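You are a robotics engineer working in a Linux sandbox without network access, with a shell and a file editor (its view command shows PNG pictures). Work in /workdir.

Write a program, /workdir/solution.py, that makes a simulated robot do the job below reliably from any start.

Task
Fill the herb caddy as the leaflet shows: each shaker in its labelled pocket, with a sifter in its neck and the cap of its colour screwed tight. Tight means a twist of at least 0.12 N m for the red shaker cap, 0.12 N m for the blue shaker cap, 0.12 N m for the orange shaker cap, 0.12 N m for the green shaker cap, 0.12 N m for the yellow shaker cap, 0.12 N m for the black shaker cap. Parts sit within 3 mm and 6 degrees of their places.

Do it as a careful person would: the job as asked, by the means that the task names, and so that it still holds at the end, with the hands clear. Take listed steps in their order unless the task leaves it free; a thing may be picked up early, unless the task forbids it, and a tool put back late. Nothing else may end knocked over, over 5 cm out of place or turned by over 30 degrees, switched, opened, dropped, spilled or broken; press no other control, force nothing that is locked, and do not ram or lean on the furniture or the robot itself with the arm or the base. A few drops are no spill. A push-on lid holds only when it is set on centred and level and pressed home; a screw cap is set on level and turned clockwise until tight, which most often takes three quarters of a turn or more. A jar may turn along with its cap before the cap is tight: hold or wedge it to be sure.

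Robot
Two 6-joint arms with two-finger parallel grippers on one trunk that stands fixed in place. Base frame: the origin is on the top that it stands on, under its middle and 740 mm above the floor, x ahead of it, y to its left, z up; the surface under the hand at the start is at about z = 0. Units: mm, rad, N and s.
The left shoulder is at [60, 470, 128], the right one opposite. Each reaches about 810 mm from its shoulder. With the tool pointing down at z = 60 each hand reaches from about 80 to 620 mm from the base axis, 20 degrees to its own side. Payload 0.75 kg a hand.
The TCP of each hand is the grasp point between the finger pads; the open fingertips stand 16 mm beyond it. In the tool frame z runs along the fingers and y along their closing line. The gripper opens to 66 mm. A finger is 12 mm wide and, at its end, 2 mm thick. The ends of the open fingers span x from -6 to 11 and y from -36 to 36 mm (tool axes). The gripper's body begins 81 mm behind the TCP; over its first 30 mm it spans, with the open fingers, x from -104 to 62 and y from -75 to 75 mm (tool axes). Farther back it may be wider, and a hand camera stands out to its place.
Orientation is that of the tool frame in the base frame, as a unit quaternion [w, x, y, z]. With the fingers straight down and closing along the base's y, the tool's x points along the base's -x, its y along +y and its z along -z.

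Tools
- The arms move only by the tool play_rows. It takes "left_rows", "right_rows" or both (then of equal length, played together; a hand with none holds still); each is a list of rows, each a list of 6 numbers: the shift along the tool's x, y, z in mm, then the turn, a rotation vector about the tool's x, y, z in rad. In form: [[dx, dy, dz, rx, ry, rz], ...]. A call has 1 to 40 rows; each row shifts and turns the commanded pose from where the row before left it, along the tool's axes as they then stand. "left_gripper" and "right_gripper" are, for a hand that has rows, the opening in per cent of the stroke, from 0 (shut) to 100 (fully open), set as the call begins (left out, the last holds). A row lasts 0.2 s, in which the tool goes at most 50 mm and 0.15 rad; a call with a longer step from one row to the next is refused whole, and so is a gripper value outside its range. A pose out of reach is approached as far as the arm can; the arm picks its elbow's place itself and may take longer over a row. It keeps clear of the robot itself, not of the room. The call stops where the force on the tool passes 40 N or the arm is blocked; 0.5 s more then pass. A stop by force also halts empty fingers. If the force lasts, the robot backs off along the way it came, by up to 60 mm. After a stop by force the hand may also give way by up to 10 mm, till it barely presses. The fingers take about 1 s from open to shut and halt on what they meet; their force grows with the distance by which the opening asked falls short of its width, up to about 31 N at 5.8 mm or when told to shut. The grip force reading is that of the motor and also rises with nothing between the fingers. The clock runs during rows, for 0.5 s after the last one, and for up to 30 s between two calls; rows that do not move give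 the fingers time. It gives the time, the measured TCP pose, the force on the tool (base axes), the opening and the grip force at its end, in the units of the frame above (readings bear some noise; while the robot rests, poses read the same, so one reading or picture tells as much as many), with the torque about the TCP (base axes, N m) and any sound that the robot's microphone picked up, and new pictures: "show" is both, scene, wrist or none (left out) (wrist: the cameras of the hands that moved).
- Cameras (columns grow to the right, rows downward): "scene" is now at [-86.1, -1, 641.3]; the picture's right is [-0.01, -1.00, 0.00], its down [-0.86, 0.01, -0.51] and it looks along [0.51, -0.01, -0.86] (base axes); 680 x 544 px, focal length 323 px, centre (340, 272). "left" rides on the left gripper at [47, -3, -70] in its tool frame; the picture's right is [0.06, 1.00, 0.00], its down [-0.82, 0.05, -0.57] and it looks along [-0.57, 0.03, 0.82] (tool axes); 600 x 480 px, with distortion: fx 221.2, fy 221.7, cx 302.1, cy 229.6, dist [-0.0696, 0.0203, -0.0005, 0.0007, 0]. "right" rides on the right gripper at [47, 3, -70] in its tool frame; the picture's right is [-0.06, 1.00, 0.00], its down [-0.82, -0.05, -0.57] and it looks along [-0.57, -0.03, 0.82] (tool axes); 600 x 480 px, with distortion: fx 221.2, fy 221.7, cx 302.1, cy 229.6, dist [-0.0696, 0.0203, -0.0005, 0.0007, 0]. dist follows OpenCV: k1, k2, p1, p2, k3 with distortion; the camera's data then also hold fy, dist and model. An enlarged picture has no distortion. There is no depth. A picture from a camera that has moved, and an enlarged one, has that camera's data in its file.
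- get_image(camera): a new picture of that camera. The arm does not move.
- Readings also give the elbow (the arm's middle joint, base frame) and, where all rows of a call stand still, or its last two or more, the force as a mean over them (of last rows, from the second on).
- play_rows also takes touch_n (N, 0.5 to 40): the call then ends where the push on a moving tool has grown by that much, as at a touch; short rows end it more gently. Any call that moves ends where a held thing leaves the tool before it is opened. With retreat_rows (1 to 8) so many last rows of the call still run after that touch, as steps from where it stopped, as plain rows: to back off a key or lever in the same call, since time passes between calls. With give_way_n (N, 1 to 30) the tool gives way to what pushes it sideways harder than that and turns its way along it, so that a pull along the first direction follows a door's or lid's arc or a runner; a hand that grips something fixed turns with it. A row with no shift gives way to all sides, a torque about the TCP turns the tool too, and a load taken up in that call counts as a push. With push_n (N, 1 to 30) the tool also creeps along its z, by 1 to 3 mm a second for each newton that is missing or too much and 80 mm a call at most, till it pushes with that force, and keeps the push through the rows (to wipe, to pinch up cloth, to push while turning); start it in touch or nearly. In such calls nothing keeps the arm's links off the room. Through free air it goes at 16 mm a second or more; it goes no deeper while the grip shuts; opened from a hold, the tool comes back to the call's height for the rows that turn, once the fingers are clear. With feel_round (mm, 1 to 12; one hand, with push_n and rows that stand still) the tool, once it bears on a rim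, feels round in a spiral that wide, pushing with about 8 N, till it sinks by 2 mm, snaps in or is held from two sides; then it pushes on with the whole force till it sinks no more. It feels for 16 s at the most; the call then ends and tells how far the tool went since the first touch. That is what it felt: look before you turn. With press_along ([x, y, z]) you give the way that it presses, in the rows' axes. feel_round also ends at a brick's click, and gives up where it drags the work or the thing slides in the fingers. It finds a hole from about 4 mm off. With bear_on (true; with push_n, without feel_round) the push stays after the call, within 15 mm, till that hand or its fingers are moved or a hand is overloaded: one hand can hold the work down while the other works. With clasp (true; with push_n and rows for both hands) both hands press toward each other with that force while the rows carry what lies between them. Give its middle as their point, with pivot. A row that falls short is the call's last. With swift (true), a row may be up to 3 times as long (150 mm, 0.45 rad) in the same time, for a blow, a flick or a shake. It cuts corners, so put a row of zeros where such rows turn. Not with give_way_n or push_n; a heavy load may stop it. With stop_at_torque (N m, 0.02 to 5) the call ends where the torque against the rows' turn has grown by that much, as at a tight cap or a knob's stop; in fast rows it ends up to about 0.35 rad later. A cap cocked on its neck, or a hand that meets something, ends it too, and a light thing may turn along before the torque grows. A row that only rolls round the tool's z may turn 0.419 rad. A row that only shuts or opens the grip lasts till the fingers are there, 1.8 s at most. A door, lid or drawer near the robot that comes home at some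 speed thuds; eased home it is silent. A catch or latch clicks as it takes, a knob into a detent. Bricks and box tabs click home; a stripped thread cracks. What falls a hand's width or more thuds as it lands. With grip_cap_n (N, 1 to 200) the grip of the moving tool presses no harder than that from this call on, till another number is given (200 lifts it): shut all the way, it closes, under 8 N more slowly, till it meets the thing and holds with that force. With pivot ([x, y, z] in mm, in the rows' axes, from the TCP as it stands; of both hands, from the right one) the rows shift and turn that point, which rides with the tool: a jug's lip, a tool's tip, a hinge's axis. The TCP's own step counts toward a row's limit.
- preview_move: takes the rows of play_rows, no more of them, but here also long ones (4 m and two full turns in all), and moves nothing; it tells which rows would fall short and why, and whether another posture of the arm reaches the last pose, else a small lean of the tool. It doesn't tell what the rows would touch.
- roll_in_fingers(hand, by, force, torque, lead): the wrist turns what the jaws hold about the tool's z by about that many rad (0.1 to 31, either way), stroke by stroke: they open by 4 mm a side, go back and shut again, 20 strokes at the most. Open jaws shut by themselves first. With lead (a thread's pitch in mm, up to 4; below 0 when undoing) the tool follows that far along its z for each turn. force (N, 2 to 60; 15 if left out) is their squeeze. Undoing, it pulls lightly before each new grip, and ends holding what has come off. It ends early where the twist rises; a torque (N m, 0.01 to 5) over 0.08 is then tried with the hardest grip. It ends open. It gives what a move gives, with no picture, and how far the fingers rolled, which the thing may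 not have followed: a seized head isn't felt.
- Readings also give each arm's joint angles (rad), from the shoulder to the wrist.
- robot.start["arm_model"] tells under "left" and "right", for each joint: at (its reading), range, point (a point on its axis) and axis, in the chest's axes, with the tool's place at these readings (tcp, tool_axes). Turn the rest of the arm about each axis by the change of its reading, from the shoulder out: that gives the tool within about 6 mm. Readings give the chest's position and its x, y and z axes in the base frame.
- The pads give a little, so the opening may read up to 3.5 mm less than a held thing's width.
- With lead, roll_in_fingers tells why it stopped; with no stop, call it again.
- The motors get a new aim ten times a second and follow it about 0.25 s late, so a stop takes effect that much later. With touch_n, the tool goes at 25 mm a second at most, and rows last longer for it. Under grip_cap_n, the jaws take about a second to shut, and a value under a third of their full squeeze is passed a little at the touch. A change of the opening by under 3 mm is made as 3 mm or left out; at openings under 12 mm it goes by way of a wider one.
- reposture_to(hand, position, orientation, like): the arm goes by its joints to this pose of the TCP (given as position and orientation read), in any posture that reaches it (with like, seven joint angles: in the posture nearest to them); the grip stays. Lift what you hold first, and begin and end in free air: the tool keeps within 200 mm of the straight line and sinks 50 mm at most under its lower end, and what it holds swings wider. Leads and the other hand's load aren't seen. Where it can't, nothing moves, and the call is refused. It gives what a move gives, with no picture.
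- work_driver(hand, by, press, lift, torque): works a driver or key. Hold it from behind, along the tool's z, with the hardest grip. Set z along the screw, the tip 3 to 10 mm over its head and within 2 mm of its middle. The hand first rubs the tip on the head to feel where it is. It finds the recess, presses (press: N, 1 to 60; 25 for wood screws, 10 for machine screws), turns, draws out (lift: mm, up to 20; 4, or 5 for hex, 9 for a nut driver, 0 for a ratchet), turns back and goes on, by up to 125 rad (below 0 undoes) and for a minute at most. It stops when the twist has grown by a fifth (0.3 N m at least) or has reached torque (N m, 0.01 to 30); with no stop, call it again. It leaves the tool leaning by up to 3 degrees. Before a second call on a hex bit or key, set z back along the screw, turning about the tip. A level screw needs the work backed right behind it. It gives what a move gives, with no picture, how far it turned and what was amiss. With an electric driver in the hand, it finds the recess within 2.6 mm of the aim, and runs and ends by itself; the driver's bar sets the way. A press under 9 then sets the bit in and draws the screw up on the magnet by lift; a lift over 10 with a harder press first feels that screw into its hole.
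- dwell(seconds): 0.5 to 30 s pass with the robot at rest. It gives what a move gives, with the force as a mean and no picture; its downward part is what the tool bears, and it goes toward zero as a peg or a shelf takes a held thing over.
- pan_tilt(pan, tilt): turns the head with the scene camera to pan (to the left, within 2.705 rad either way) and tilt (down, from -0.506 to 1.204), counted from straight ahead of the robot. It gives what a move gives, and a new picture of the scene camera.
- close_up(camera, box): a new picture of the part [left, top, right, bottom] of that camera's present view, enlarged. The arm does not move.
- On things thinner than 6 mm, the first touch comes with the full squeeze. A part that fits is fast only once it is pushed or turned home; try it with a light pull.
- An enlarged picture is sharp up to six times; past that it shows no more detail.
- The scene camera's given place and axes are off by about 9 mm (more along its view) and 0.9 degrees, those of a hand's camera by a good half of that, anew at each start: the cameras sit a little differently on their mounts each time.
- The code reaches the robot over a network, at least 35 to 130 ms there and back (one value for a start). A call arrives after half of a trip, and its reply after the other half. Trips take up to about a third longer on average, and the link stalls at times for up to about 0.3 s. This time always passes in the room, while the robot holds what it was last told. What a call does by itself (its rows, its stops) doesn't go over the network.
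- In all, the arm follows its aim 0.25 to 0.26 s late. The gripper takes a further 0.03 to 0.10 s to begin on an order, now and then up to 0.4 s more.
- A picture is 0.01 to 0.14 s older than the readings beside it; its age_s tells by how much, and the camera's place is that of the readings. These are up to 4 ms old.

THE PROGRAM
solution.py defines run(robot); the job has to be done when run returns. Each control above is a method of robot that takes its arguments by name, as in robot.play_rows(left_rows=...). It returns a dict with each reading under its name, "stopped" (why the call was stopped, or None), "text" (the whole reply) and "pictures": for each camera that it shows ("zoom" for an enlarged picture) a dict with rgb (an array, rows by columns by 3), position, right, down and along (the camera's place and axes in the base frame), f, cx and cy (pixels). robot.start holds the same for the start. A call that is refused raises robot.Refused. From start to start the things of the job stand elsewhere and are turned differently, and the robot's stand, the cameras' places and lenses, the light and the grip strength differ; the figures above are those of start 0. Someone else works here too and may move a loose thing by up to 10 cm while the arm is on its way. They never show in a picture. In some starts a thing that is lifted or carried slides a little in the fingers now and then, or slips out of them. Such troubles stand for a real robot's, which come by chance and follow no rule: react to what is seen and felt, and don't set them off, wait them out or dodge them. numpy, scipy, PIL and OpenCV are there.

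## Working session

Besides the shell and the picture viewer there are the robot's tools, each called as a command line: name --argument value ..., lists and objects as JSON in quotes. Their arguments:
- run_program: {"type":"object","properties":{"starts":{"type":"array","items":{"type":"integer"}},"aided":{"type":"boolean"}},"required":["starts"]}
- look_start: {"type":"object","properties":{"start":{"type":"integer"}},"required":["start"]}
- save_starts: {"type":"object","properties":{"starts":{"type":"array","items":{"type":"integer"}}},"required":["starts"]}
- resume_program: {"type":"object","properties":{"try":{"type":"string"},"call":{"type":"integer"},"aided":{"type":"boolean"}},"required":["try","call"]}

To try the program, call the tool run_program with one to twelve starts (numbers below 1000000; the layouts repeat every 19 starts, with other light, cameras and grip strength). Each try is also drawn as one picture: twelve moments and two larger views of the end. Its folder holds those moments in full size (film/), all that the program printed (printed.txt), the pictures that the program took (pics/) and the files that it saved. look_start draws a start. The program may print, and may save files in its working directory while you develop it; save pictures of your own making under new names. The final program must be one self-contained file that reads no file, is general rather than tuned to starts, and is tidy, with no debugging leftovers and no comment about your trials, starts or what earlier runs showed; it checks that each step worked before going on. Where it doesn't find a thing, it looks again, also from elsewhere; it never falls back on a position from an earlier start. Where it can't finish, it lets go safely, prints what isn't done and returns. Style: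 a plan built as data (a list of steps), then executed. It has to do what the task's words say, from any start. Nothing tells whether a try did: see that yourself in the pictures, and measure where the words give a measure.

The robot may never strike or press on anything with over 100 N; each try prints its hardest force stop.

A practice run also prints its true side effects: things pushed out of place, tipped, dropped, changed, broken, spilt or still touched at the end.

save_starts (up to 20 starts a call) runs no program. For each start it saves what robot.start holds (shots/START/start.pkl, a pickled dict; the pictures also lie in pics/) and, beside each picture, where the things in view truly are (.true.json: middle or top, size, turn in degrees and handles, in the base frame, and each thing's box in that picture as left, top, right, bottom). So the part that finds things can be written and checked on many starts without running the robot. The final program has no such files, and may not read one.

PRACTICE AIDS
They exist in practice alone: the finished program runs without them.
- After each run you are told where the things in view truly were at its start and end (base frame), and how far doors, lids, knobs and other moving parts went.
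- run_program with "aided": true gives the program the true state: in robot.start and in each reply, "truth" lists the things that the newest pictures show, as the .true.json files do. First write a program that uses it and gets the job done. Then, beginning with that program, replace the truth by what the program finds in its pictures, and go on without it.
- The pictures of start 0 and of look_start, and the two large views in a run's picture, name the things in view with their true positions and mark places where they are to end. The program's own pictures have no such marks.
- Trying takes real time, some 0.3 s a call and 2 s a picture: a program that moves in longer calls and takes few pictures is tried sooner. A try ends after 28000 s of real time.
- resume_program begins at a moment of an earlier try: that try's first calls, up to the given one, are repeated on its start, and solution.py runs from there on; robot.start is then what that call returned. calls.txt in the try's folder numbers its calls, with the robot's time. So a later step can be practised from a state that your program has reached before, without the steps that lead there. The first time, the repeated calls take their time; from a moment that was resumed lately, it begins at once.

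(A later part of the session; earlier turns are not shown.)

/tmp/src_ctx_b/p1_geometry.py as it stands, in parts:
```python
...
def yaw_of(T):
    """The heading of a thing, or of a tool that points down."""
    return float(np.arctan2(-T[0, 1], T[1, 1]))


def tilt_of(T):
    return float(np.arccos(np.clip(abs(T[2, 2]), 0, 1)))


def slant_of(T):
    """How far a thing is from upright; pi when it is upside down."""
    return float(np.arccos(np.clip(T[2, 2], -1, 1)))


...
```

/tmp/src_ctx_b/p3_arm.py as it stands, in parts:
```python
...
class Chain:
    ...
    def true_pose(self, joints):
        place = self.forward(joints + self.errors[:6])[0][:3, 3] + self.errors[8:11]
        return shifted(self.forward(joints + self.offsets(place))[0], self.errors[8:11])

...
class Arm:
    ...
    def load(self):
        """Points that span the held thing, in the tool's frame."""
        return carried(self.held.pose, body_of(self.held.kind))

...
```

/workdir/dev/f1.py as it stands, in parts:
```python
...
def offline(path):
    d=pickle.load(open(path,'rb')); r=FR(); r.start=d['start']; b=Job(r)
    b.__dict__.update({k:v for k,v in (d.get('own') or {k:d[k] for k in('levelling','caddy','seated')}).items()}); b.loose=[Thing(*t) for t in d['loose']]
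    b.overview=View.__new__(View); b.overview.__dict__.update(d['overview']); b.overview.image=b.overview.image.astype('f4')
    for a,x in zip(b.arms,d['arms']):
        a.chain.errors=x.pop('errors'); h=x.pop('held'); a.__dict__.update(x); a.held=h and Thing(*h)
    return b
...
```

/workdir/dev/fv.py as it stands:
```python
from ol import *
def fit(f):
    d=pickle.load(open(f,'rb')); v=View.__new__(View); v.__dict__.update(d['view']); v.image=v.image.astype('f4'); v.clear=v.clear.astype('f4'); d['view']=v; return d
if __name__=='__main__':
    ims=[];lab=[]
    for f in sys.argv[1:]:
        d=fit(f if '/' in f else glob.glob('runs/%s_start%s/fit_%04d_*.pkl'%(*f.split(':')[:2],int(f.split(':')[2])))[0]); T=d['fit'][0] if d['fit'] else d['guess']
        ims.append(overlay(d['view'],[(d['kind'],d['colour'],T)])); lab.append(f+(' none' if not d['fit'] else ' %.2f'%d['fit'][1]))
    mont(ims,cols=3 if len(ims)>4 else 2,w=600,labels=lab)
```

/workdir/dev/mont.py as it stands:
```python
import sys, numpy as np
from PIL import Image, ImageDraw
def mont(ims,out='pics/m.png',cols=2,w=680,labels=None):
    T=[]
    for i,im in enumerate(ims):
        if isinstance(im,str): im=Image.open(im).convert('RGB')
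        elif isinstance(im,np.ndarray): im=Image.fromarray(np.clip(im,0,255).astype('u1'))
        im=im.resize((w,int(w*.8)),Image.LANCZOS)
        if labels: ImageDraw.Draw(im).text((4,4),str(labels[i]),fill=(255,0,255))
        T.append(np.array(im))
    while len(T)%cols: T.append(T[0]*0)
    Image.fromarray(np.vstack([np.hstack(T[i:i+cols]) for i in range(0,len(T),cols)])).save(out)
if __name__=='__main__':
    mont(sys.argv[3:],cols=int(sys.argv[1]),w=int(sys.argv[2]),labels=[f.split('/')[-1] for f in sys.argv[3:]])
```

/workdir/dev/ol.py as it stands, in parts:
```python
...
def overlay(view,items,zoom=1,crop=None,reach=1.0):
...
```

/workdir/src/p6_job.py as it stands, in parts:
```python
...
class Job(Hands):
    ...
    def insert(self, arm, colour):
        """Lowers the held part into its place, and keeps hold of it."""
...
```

resume_program --try "034_start102" --call 674 --aided true

```text
start 102: the program ran to its end; ended at 1127 s after 17 calls; force stops 0; side effects: hs pepper cap is still touched; picture: runs/036_start102/film.png
truly, at the start (base frame, mm): bamboo herb caddy middle [303.0, 30.0, 17.0], turned 170.0 degrees; garlic shaker middle [387.0, 385.0, 41.0], turned -90.0 degrees; white sifter middle [242.0, 373.0, 11.0], turned -85.0 degrees; oregano shaker middle [393.0, 313.0, 41.0], turned -81.0 degrees; white sifter middle [248.0, 301.0, 11.0], turned -85.0 degrees; salt shaker middle [399.0, 241.0, 41.0], turned -77.0 degrees; white sifter middle [254.0, 229.0, 11.0], turned -85.0 degrees; chilli shaker middle [394.0, -178.0, 41.0], turned -95.0 degrees; white sifter middle [248.0, -178.0, 11.0], turned -90.0 degrees; pepper shaker middle [394.0, -250.0, 41.0], turned -86.0 degrees; white sifter middle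 [175.0, -257.0, 7.0], turned 8.0 degrees; seasoning shaker middle [394.0, -322.0, 41.0], turned -82.0 degrees; white sifter middle [221.0, -324.0, 11.0], turned -134.0 degrees; red shaker cap middle [314.0, 379.0, 15.0], turned -85.0 degrees; blue shaker cap middle [320.0, 307.0, 15.0], turned -85.0 degrees; orange shaker cap middle [326.0, 235.0, 15.0], turned -85.0 degrees
truly, at the end (base frame, mm): bamboo herb caddy middle [303.0, 30.0, 17.0], turned 170.0 degrees; garlic shaker middle [383.0, 49.0, 49.0], turned -100.0 degrees; oregano shaker middle [370.0, -32.0, 49.0], turned 168.0 degrees; salt shaker middle [234.0, 74.0, 49.0], turned 79.0 degrees; chilli shaker middle [293.0, -19.0, 49.0], turned 170.0 degrees; pepper shaker middle [305.0, 64.0, 60.0], turned -10.0 degrees; seasoning shaker middle [219.0, -6.0, 49.0], turned -12.0 degrees; white sifter middle [383.0, 48.0, 87.0], turned 14.0 degrees; red shaker cap middle [293.0, -19.0, 86.0], turned -121.0 degrees; blue shaker cap middle [234.0, 74.0, 86.0], turned -141.0 degrees; orange shaker cap middle [219.0, -6.0, 86.0], turned -128.0 degrees; green shaker cap middle [370.0, -32.0, 86.0], turned -93.0 degrees; yellow shaker cap middle [321.0, -250.0, 15.0], turned -90.0 degrees; black shaker cap middle [302.0, 65.0, 96.0], turned -66.0 degrees; shaker leaflet middle [570.0, 35.0, 133.0], turned -90.0 degrees; first steel tray middle [319.0, 307.0, 6.0], turned -85.0 degrees
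start [('pepper shaker', [306.0, 62.0, 52.0], -10.0, 6), ('black shaker cap', [302.0, 63.0, 88.0], -66.0, 6)]
[305.7, 59.3, 99.8] [-0.1, 1.3, -3.1] 54.7 0.1
0 [('pepper shaker', [306.0, 62.0, 52.0], -10.0, 6), ('black shaker cap', [302.0, 63.0, 88.0], -66.0, 6)]
[305.8, 60.5, 100.1] [-1.0, 2.1, -3.9] 54.7 0.0
1 [('pepper shaker', [306.0, 63.0, 52.0], -10.0, 6), ('black shaker cap', [302.0, 64.0, 89.0], -66.0, 6)]
[305.7, 60.7, 101.8] [-1.6, 3.3, -4.5] 54.7 0.0
2 [('pepper shaker', [306.0, 63.0, 54.0], -10.0, 6), ('black shaker cap', [302.0, 64.0, 91.0], -66.0, 6)]
[305.3, 61.1, 102.8] [-1.2, 2.5, -5.9] 54.7 0.0
3 [('pepper shaker', [305.0, 64.0, 55.0], -10.0, 6), ('black shaker cap', [302.0, 65.0, 92.0], -66.0, 6)]
[305.0, 61.1, 104.6] [-0.7, 1.6, -4.8] 54.7 0.0
4 [('pepper shaker', [305.0, 64.0, 57.0], -10.0, 6), ('black shaker cap', [302.0, 65.0, 94.0], -66.0, 6)]
[305.2, 61.0, 107.0] [0.4, 1.2, -6.0] 55.0 0.0
5 [('pepper shaker', [305.0, 64.0, 60.0], -10.0, 6), ('black shaker cap', [302.0, 65.0, 96.0], -66.0, 6)]
```

```bash
cd /workdir && python3 dev/mont.py 2 800 $(ls runs/036_start102/pics/*zoom.png)
```

```text
(no output)
```

View /workdir/pics/m.png

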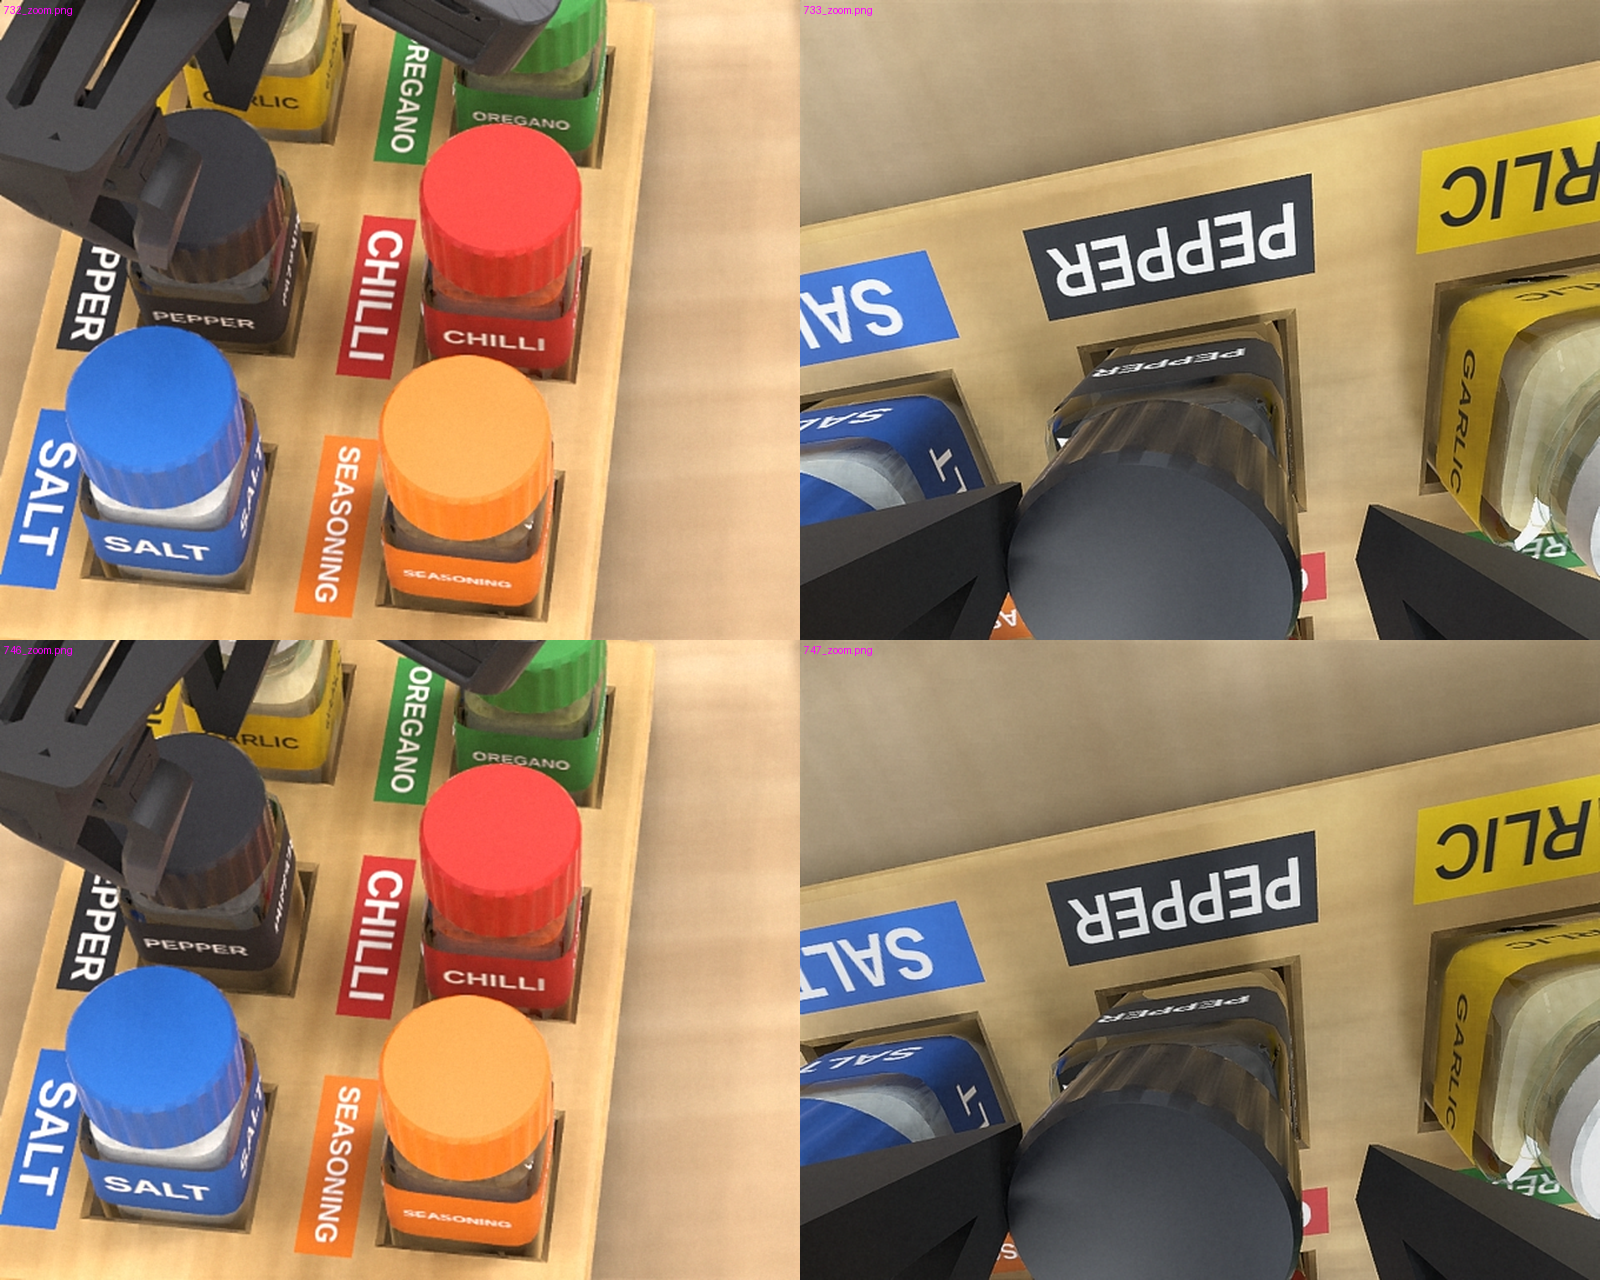

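```bash
cd /workdir && cat > solution.py <<'P'
import numpy as np, pickle
def run(robot):
    def show(tag,r=None):
        g=robot.get_image(camera='left')
        print(tag,r and (r['left_position'],r['left_wrist_force'],r['left_opening'],r['left_grasp_force']),[(t['centre'],t['yaw'],t['tilt']) for t in g['truth'] if t['name'] in('pepper shaker','black shaker cap','bamboo herb caddy')])
    show('start')
    for g in (90,100):
        show('open',robot.play_rows(left_rows=[[0]*6],left_gripper=g))
    show('up',robot.play_rows(left_rows=[[0,0,-15,0,0,0],[0]*6]))
P
```

```text
(no output)
```

resume_program --try "034_start102" --call 674 --aided true

```text
start 102: the program ran to its end; ended at 1123 s after 7 calls; force stops 0; side effects: none; picture: runs/037_start102/film.png
truly, at the start (base frame, mm): bamboo herb caddy middle [303.0, 30.0, 17.0], turned 170.0 degrees; garlic shaker middle [387.0, 385.0, 41.0], turned -90.0 degrees; white sifter middle [242.0, 373.0, 11.0], turned -85.0 degrees; oregano shaker middle [393.0, 313.0, 41.0], turned -81.0 degrees; white sifter middle [248.0, 301.0, 11.0], turned -85.0 degrees; salt shaker middle [399.0, 241.0, 41.0], turned -77.0 degrees; white sifter middle [254.0, 229.0, 11.0], turned -85.0 degrees; chilli shaker middle [394.0, -178.0, 41.0], turned -95.0 degrees; white sifter middle [248.0, -178.0, 11.0], turned -90.0 degrees; pepper shaker middle [394.0, -250.0, 41.0], turned -86.0 degrees; white sifter middle [175.0, -257.0, 7.0], turned 8.0 degrees; seasoning shaker middle [394.0, -322.0, 41.0], turned -82.0 degrees; white sifter middle [221.0, -324.0, 11.0], turned -134.0 degrees; red shaker cap middle [314.0, 379.0, 15.0], turned -85.0 degrees; blue shaker cap middle [320.0, 307.0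, 15.0], turned -85.0 degrees; orange shaker cap middle [326.0, 235.0, 15.0], turned -85.0 degrees
truly, at the end (base frame, mm): bamboo herb caddy middle [303.0, 30.0, 17.0], turned 170.0 degrees; garlic shaker middle [383.0, 49.0, 49.0], turned -100.0 degrees; oregano shaker middle [370.0, -32.0, 49.0], turned 168.0 degrees; salt shaker middle [234.0, 74.0, 49.0], turned 79.0 degrees; chilli shaker middle [293.0, -19.0, 49.0], turned 170.0 degrees; pepper shaker middle [309.0, 62.0, 49.0], turned -10.0 degrees; seasoning shaker middle [219.0, -6.0, 49.0], turned -12.0 degrees; white sifter middle [383.0, 48.0, 87.0], turned 14.0 degrees; red shaker cap middle [293.0, -19.0, 86.0], turned -121.0 degrees; blue shaker cap middle [234.0, 74.0, 86.0], turned -141.0 degrees; orange shaker cap middle [219.0, -6.0, 86.0], turned -128.0 degrees; green shaker cap middle [370.0, -32.0, 86.0], turned -93.0 degrees; yellow shaker cap middle [321.0, -250.0, 15.0], turned -90.0 degrees; black shaker cap middle [309.0, 62.0, 86.0], turned -66.0 degrees; shaker leaflet middle [570.0, 35.0, 133.0], turned -90.0 degrees; first steel tray middle [319.0, 307.0, 6.0], turned -85.0 degrees
start None [([303.0, 30.0, 17.0], 170.0, 0), ([306.0, 62.0, 52.0], -10.0, 6), ([302.0, 63.0, 88.0], -66.0, 6)]
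open ([305.9, 58.5, 99.8], [-0.8, 2.6, -1.2], 59.8, 0.1) [([303.0, 30.0, 17.0], 170.0, 0), ([309.0, 62.0, 49.0], -10.0, 0), ([309.0, 62.0, 86.0], -66.0, 0)]
open ([305.6, 59.0, 99.9], [-2.3, 4.7, -1.9], 65.9, 0.0) [([303.0, 30.0, 17.0], 170.0, 0), ([309.0, 62.0, 49.0], -10.0, 0), ([309.0, 62.0, 86.0], -66.0, 0)]
up ([305.0, 60.2, 106.6], [-1.2, 2.7, -4.0], 65.9, 0.1) [([303.0, 30.0, 17.0], 170.0, 0), ([309.0, 62.0, 49.0], -10.0, 0), ([309.0, 62.0, 86.0], -66.0, 0)]
```

```bash
cd /workdir && for s in 100 101 107 110; do echo "== $s"; grep -B7 "^screw" runs/034_start$s/out.txt | grep -v "check_caddy\|see shaker" | cut -c1-130; done
```

```text
== 100
      see cap orange w8 [-0.6 -0.9  1.3  1.3  3.7  3.9] s0.96 n72 #430
    check_held [ 1.5 -1.  19.4] y88.0 t3.8 p-4 #429-430
    lower (False, '[ 1.3  1.8 11.5 -0.5 -1.2]', 'r550') #431-434
      see cap orange w8 [-0.2 -0.2 -1.1  0.5  5.4  0. ] s0.97 n75 #440
    check_held [ 1.8 -1.3 20.6] y88.0 t9.1 p-9 #439-440
screw the orange cap tight: the cap does not sit well in the fingers
--
    twist ('loose', '2.84') #721-726
      see cap black w10 [-2.9  0.6 -0.7 -1.2 -0.  -3. ] s0.73 n74 #728
    confirm [-0.6  0.5 67.3] y-115.2 t1.2 #726-728
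      see cap black w8 [-0.1 -1.  -1.2 -1.   1.2  6.6] s0.75 n76 #731
    twist ('TIGHT', '0.96') #733-752
      see cap black w10 [ -4.3  -0.4  -2.5  -0.5  -1.9 -12.8] s0.80 n78 #754
    seek_caddy [297.7  23.6   0.2] y-63.2 t0.1 #754-756
screw the black cap tight: the cap does not sit in its place
== 101
      see cap red w8 [-0.3 -0.1  0.6  0.1  0.1 -0.7] s0.88 n67 #515
    check_held [-0.9 -0.1 20.6] y-26.0 t0.4 p0 #514-515
    touch_down ('[136.6  79.6  11.3]', 'slant 0', 'pitch 0', '[ 1.6 -0.4  0.3 -0.3  0.1  0. ]') #515-517
    set_down [136.5  79.5   0. ] y-124.0 t0.0 #513-520
      see cap red w20 [ -0.3  -0.    1.8   0.5   2.5 -13. ] s0.87 n78 #523
    examine ('[136.7  79.3  13. ]', 'slant 3') #522-523
      see cap red w8 [-0.1 -1.2 -1.6  0.3 -0.7 -6.3] s0.88 n90 #525
screw the red cap tight: something is in the way to the cap
--
    FEEL 673 ['the right tool went since the first touch: [1.4, 0.0, -14.7]']
    !! 673 stopped in row 3 (right hand): it sank and bears again, or is held from two sides; the commanded pose is now the measur
    lower (False, '[6.4 2.3 5.4 0.1 0.2]', 'r547') #662-674
      see cap green w8 [-0.6  0.2  1.7 -0.5 -4.6 -2.1] s0.61 n42 #680
    check_held [-1.2  1.4 19.5] y30.2 t9.4 p9 #679-680
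screw the green cap tight: the cap does not sit well in the fingers
--
      see cap green w8 [-0.5 -0.4  1.1 -2.5  4.1  3. ] s0.80 n51 #742
    check_held [ 0.3  1.3 20.6] y-79.8 t10.4 p10 #741-742
    lower (np.False_, '[ 3.2  2.   3.9 -3.9  1.5]', 'r547') #735-742
      see cap green w8 [ 1.2 -0.6 -1.1 -2.  -3.5 -2.1] s0.98 n49 #748
    check_held [-1.1  1.  21.5] y-77.7 t14.5 p14 #747-748
screw the green cap tight: the cap does not sit well in the fingers
--
    check_held [-0.8  0.2 19.5] y127.0 t1.6 p-1 #911-912
      see cap black w8 [ 0.1 -0.3  1.   1.9  0.   0.1] s0.68 n51 #918
    check_held [-0.5  0.2 18.5] y127.0 t0.8 p1 #917-918
    lower (np.True_, '[ 0.7 -0.7  1.4  1.4  0. ]', 'r504') #913-918
    twist ('loose', '2.87') #918-923
      see cap black w10 [ 3.8 -1.6  2.6 -1.2 -1.2 -5.4] s0.65 n67 #925
    seek_caddy [311.1   6.9  -0.4] y176.7 t0.0 #925-927
screw the black cap tight: the cap does not sit in its place
== 107
      see cap yellow w8 [-0.5 -0.3  0.9 -3.3  4.3  1.8] s0.84 n52 #725
    check_held [-0.8 -0.4 19.3] y21.3 t10.4 p10 #724-725
    lower (np.False_, '[ 2.8  2.4  5.5 -5.6 -2.1]', 'r418') #720-725
      see cap yellow w8 [ 0.5  0.4  2.2 -1.2  1.3 -4. ] s0.92 n46 #731
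    check_held [ 0.2 -0.4 17.2] y25.1 t12.1 p12 #730-731
screw the yellow cap tight: the cap does not sit well in the fingers
== 110
    twist ('loose', '2.86') #675-680
      see cap black w10 [-0.3  0.9 -2.8 -3.5  1.2 -9.5] s0.73 n69 #682
    confirm [ 0.9 -1.5 65.2] y-87.4 t3.7 #680-682
      see cap black w8 [0.7 1.4 0.7 0.6 0.9 3.8] s0.69 n66 #685
    twist ('TIGHT', '0.98') #690-708
      see cap black w10 [-4.3  2.2  1.9  0.6  5.5 -3.7] s0.49 n50 #710
    seek_caddy [354.8 -33.8   0.2] y-92.4 t0.0 #710-712
screw the black cap tight: the cap does not sit in its place
```

```bash
cd /workdir && python3 - <<'P'
import sys; sys.path.insert(0,'dev')
from fv import *
ims=[];lab=[]
for f in sorted(glob.glob('runs/034_*/fit_*_cap.pkl')):
    d=fit(f)
    if d['colour']=='black' and d['fit'] and slant_of(d['fit'][0])<.3:
        ims.append(overlay(d['view'],[('cap','black',d['fit'][0])],crop=1.15)); lab.append(f[14:]+' %.2f'%d['fit'][1])
print(len(ims)); mont(ims[:9],cols=3,w=600,labels=lab)
P
```

```text
3
```

View /workdir/pics/m.png

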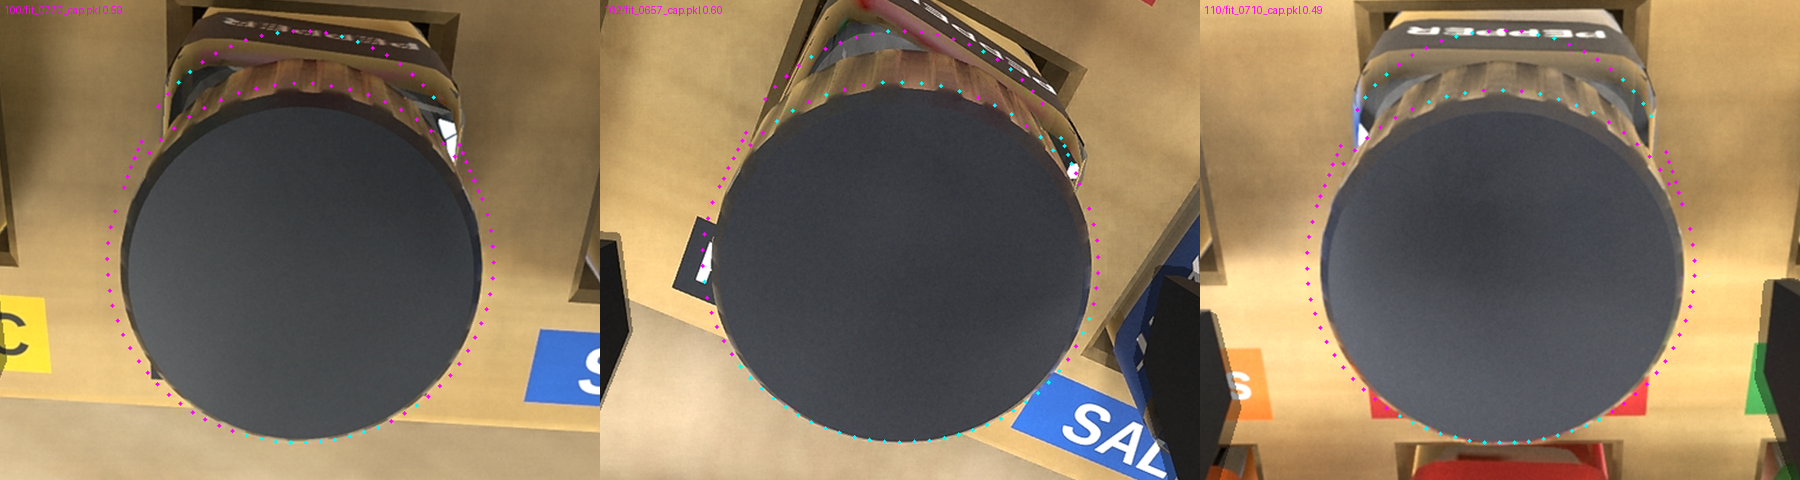

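```bash
cd /workdir && for s in 103 105 106 111; do echo "== $s"; grep -B4 -A4 "^stand\|^put" runs/034_start$s/out.txt | grep -v "check_caddy" | cut -c1-130; done; sed -n '/^52[2-7] /p' runs/034_start101/moves.txt | cut -c1-200
```

```text
== 103
STEP 15 put a sifter in the yellow shaker call 354 t 536.7 real 595
      see sifter None w20 [-1.8 -2.  -1.1  0.5 -0.3  0.2] s1.00 n97 #357
    examine ('[  99.8 -306.5    7.6]', 'slant 1') #356-357
      see sifter None w8 NONE #359
put a sifter in the yellow shaker: the sifter is not where it was
    survey ([], []) #365-370
      see sifter None w20 [-1.2 -1.5 -1.1 -0.  -0.  -0.4] s1.00 n98 #372
    examine ('[ 158.7 -235.8    7.3]', 'slant 0') #371-372
      see sifter None w8 [-0.5 -0.1 -0.4 -0.4  0.8  0.1] s1.00 n100 #374
== 105
    check_held [ 2.1  1.  57.8] y90.2 t0.7 p1 #115-116
    touch_down ('[115.3 -87.9  37.1]', 'slant 0', 'pitch 1', '[ 0.3  2.   0.6  0.2 -0.1  0.3]') #116-118
    set_down [115.4 -87.8   0. ] y0.3 t0.0 #114-121
      see shaker red w20 NONE #124
stand the red shaker in its pocket: the shaker is not where it was
    survey ([], []) #130-135
      see shaker red w20 [-0.2  1.1 -1.6  0.   0.1  0.7] s0.87 n85 #137
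    examine ('[ 97.  -11.8  36. ]', 'slant 0') #136-137
      see shaker red w8 [-0.1  0.2  1.2 -0.  -0.2 -0.1] s0.87 n96 #139
== 106
      see shaker black w10 [-0.5 -0.3 -1.3  0.1  0.1 -1.5] s0.67 n59 #235
    confirm [ 0.1 -0.6 -1.3] y178.7 t0.2 #233-235
STEP 9 stand the yellow shaker in its pocket call 235 t 357.8 real 409
      see shaker yellow w20 NONE #238
stand the yellow shaker in its pocket: the shaker is not where it was
    survey ([], []) #244-249
      see shaker yellow w20 [-1.3 -0.7  1.1 -0.1  0.   0.2] s0.79 n77 #251
    examine ('[374.6 321.2  39.8]', 'slant 0') #250-251
      see shaker yellow w8 [-0.2 -0.3  1.  -0.1 -0.1 -0.5] s0.93 n101 #253
== 111
      see shaker green w10 [-0.1 -0.7 -1.5 -0.  -0.1  0.4] s0.68 n74 #152
    confirm [ 0.7  0.  -1.5] y0.2 t0.1 #150-152
STEP 7 stand the blue shaker in its pocket call 152 t 241.2 real 287
      see shaker blue w20 NONE #155
stand the blue shaker in its pocket: the shaker is not where it was
    survey ([], []) #161-166
      see shaker blue w20 NONE #168
stand the blue shaker in its pocket: the shaker is not where it was
    survey ([('shaker', 'blue')], []) #174-179
    survey ([('shaker', 'blue')], []) #179-183
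    search [] #183-203
      see shaker blue w20 [ 0.2  0.2 -0.9 -0.1 -0.2 -0.3] s0.90 n101 #205
522 772.3 play right 22 {'right_gripper': 84.84848484848484} [154.7, 95.4, 132.3] q7 -0.873 F [-0.8, -2.6, 0.7] Mz -0.02 op 56.0 0.0  
524 778.8 play right 5 {'right_gripper': 84.84848484848484} [156.1, 93.1, 50.0] q7 -0.92 F [0.4, 1.7, 3.2] Mz 0.02 op 56.0 0.1  
526 780.5 play right 5 {} [158.3, 95.3, 38.4] q7 -0.92 F [1.1, 7.9, 12.6] Mz 0.01 op 56.3 1.2  
527 781.4 play right 2 {} [159.9, 96.5, 38.7] q7 -0.922 F [-2.2, -12.3, 0.2] Mz 0.0 op 56.0 0.0  
```

```bash
cd /workdir && grep -A6 "something is in the way" runs/034_start101/out.txt | cut -c1-130; grep "pick.*sifter" runs/034_start103/out.txt | cut -c1-110; grep -A3 "search" runs/034_start111/out.txt | tail -4 | cut -c1-130;  python3 dev/fv.py 034:103:359 034:111:155 034:111:168 034:106:238
```

```text
screw the red cap tight: something is in the way to the cap
    survey ([], []) #532-537
      see cap red w20 [-1.  -0.9 -0.5 -4.1  5.9 18.8] s1.00 n71 #539
    examine ('[137.1  81.2  11.1]', 'slant 7') #538-539
      see cap red w8 [ 0.7  1.5 -0.1  4.8 -2.5  9.7] s0.87 n91 #541
    pick ('left', 'cap', 'red', '[137.1  81.2   0.5] y-6.4 t0.3', 42.6) #537-544
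      see cap red w8 [ 0.2  0.9  1.8  3.5  0.1 -8.5] s0.96 n74 #546
    pick ('left', 'sifter', None, '[254.  248.7   3. ] y30.8 t0.1', 34.0) #235-243
    pick ('right', 'sifter', None, '[ 258.4 -178.     1. ] y30.4 t0.0', 34.0) #258-266
    pick ('right', 'sifter', None, '[ 171.5 -230.7    1.3] y40.1 t0.0', 33.8) #280-291
    pick ('left', 'sifter', None, '[252.8 320.8   3. ] y30.7 t0.1', 34.0) #305-313
    pick ('left', 'sifter', None, '[251.7 393.1   3. ] y30.8 t0.1', 34.0) #332-339
    pick ('right', 'sifter', None, '[ 159.9 -234.3    1.4] y51.3 t0.0', 33.8) #370-377
    search [] #183-203
      see shaker blue w20 [ 0.2  0.2 -0.9 -0.1 -0.2 -0.3] s0.90 n101 #205
    examine ('[467.1 314.   39.5]', 'slant 0') #204-205
      see shaker blue w8 [ 0.2 -0.3  0.1 -0.1 -0.  -0. ] s0.91 n101 #207
```

View /workdir/pics/m.png

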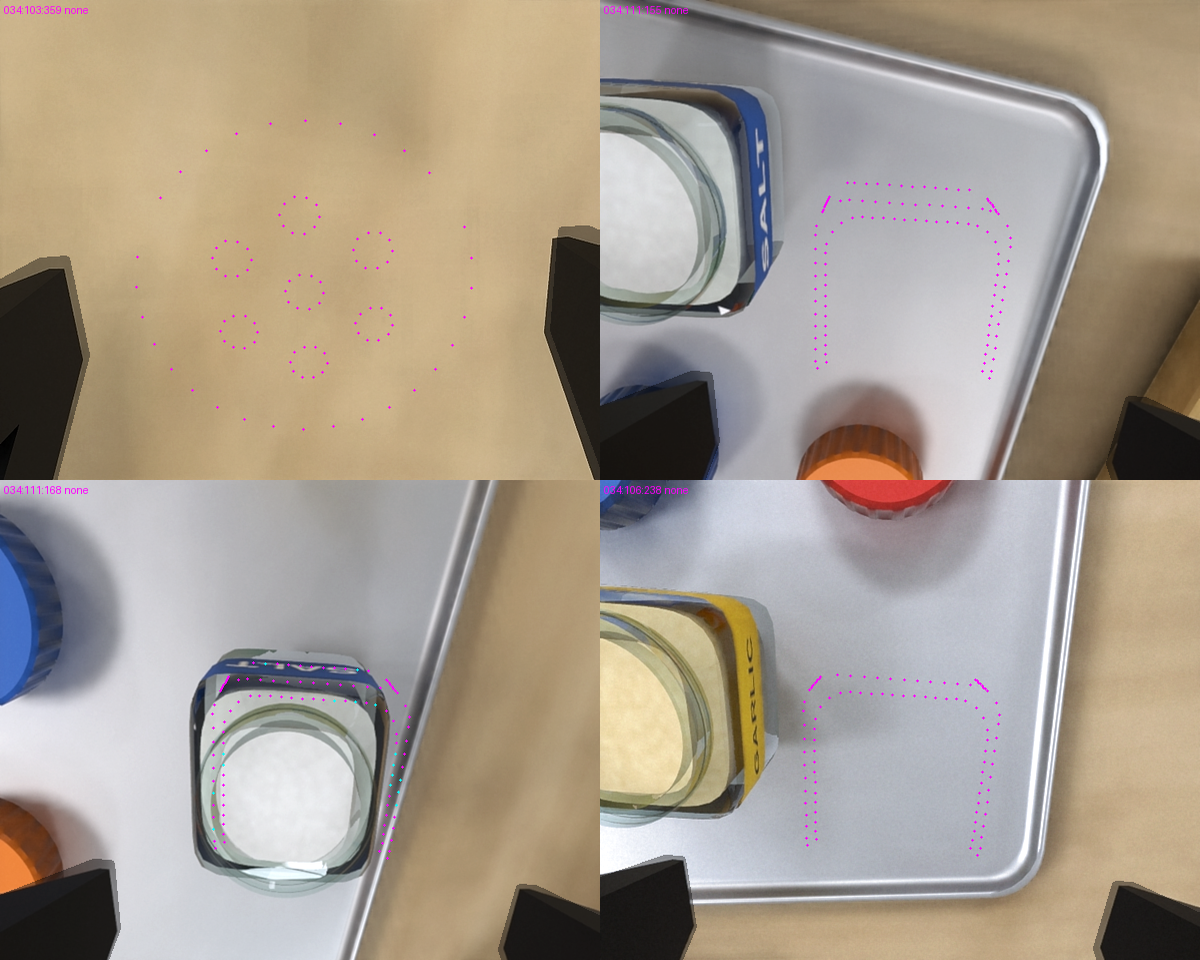

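```bash
cd /workdir && cat > dev/jl.py <<'P'
from f1 import *
def jlog(d):
    f=open(d+'/joints.pkl','rb'); L={}
    while True:
        try: x=pickle.load(f); L[x['n']]=x
        except EOFError: return L
def ps(T): return '%s y%.1f t%.1f'%(T[:3,3],np.degrees(yaw_of(T)),np.degrees(tilt_of(T)))
if __name__=='__main__':
    d='runs/'+sys.argv[1]; L=jlog(d); b=offline(d+'/state_04.pkl')
    for n in range(int(sys.argv[2]),int(sys.argv[3])+1):
        if n in L:
            x=L[n]; a=[a for a in b.arms if a.side==x['side']][0]
            print(n,x['side'],ps(a.chain.true_pose(x['joints'])),'dq',1000*(x['joints']-x['before']).round(3),'aim-q',1000*(x['aim']-x['joints']).round(3),'F',x['F'])
P
python3 dev/jl.py 034_start101 522 527; python3 dev/jl.py 034_start101 538 544; ls runs/034_start101/pics | grep zoom | awk -F_ '$1>570 && $1<600' | grep png | tr '\n' ' '
```

```text
522 right [139.72  83.09 132.08] y131.2 t3.4 dq [ 1102.  1146. -1323.    -7.   127.  -911.] aim-q [  1. -38.  36.   5. -24.  -1.] F [-0.8, -2.6, 0.7]
524 right [140.96  80.69  50.63] y132.6 t2.6 dq [ -17.   13.  246.   51. -216.  -44.] aim-q [ -2. -22.  22.   7. -15.  -9.] F [0.4, 1.7, 3.2]
526 right [142.63  82.43  37.44] y132.6 t3.1 dq [   5.  -30.   99.   -9. -106.    3.] aim-q [  9. -28.  35.   1. -23.   1.] F [1.1, 7.9, 12.6]
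527 right [144.59  83.76  39.01] y132.6 t3.4 dq [-3.  1. -7.  0.  0. -2.] aim-q [  3. -29.  16.   4. -11.  -2.] F [-2.2, -12.3, 0.2]
538 left [135.93  81.46 133.23] y-141.3 t0.3 dq [ 1087.   504.  -260.    -5.  -235. -1093.] aim-q [  0.  -1. -13.   0.  -5.  -5.] F [-1.8, 6.3, -1.8]
540 left [140.56  85.76  46.28] y-167.0 t6.9 dq [ -72.   73.  217.  136. -341. -596.] aim-q [-1.  1. -6.  6. -3. -7.] F [0.4, -1.4, 2.8]
542 left [138.11  82.32  20.91] y-167.3 t2.3 dq [ 39.  85. -37. -78.   9.  79.] aim-q [  7.  -1. -15.  -7.   2.  10.] F [-1.2, 5.8, 1.2]
543 left [137.91  82.53  20.09] y-167.3 t2.1 dq [ 2.  2.  0. -4.  0.  5.] aim-q [  5.  -3. -15.  -3.   2.   5.] F [-0.6, 3.3, 2.3]
544 left [138.16  82.82  35.21] y-167.2 t2.0 dq [  0. -30. -13.  -3.  40.   5.] aim-q [ -3. -24. -19.  -1.   8.  -1.] F [0.1, -1.1, -6.0]
571_zoom.png 581_zoom.png 582_zoom.png 583_zoom.png 585_zoom.png 587_zoom.png 592_zoom.png 
```

```bash
cd /workdir && python3 - <<'P'
import sys; sys.path.insert(0,'dev')
from jl import *
np.set_printoptions(precision=0)
for d in sorted(glob.glob('runs/034_*')):
    L=jlog(d)
    for s in('right','left'):
        lag=np.array([x['lag'] for x in L.values() if x['side']==s])*1000
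        if len(lag): print(d[14:],s,'min',lag.min(0),'max',lag.max(0))
L=jlog('runs/034_start101'); b=offline('runs/034_start101/state_04.pkl'); a=b.arms[0]
for n,x in L.items():
    if x['side']=='right' and 425<n<527 and x['rows']>3: print(n,x['rows'],a.chain.true_pose(x['joints'])[:3,3],'q',x['joints'].round(2)*100,'aim-q',1000*(x['aim']-x['joints']),'lag',1000*x['lag'],x['lost'],x['o'] or '')
P
```

```text
100 right min [ -6.  -3. -24.  -3.  -3.  -5.] max [ 3. 11. -3.  2. 12.  6.]
100 left min [ -3.  -3. -20.  -3.  -7.  -4.] max [ 2.  9. -3.  2.  5.  3.]
101 right min [ -4.  -9. -21.  -2. -11.  -7.] max [ 4. 16.  9.  7. 10.  4.]
101 left min [ -3. -24. -20.  -1. -18.  -3.] max [15.  9. 28.  3.  9.  5.]
102 right min [ -8.  -4. -11.  -0.  -5.  -8.] max [ 1.  7. -0.  6.  3.  3.]
102 left min [ -3.   1. -22.  -4.  -2.  -3.] max [ 6. 14. -6.  2.  9.  6.]
103 right min [ -3.  -5. -14.  -3.  -5.  -5.] max [ 0.  7. -5.  4.  5.  4.]
103 left min [ -4.  -1. -12.  -1.  -4.  -2.] max [ 3.  6. -4.  5.  6.  4.]
104 right min [ -2.  -3. -14.  -2.  -5.  -3.] max [ 2.  7. -1.  4.  8.  3.]
104 left min [ -8.  -5. -12.  -4.  -9.  -5.] max [ 5. 50. 13.  3.  4.  4.]
105 right min [ -2.  -0. -10.  -2.  -3.  -4.] max [ 0.  6. -4.  1.  1.  1.]
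105 left min [ -2.  -2. -12.  -4.  -7.  -3.] max [3. 5. 1. 1. 3. 3.]
106 right min [ -3.   0. -21.  -1.  -1.  -3.] max [ 1.  8. -7.  3.  6.  2.]
106 left min [ -3.  -2. -14.  -2.  -2.  -0.] max [ 4.  9. -6.  1.  6.  4.]
107 right min [ -3.  -4. -18.  -2.  -3.  -3.] max [ 2.  9. -4.  5.  9.  6.]
107 left min [ -1.  -0. -18.  -2.  -4.  -2.] max [ 3.  9. -5.  2.  9.  6.]
108 right min [ -2.   2. -11.  -1.  -3.  -1.] max [ 0.  6. -5.  1.  2.  3.]
108 left min [-2.  0. -8. -1. -5. -2.] max [ 1.  5. -1.  1.  0.  0.]
109 right min [ -5.  -2. -11.  -2.  -6.  -7.] max [1. 8. 0. 4. 2. 2.]
109 left min [-15.  -1. -13.  -2.  -6.  -5.] max [12. 38.  3.  5.  6.  2.]
110 right min [ -5.  -5. -14.  -3.  -6.  -7.] max [ 2.  8. -1.  4.  6.  5.]
110 left min [ -3.   0. -18.  -5.  -6.  -4.] max [ 5.  8. -4.  2.  5.  3.]
111 right min [-3. -2. -8. -1. -3. -2.] max [ 1.  4. -1.  2.  2.  3.]
111 left min [ -2.  -1. -16.  -2.  -5.  -3.] max [ 4.  8. -3.  4.  6.  4.]
522 22 [140.  83. 132.] q [142.  82.  61.  -5. 163. -87.] aim-q [  1. -38.  36.   5. -24.  -1.] lag [-4.  1. -5.  2. -2. -5.] False 
524 5 [141.  81.  51.] q [140.  86.  82.   0. 144. -92.] aim-q [ -2. -22.  22.   7. -15.  -9.] lag [-3. -4.  0.  3. -7. -3.] False 
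526 5 [143.  82.  37.] q [140.  84.  89.  -1. 134. -92.] aim-q [  9. -28.  35.   1. -23.   1.] lag [-2. -5.  4.  4. -8. -4.] False 
```

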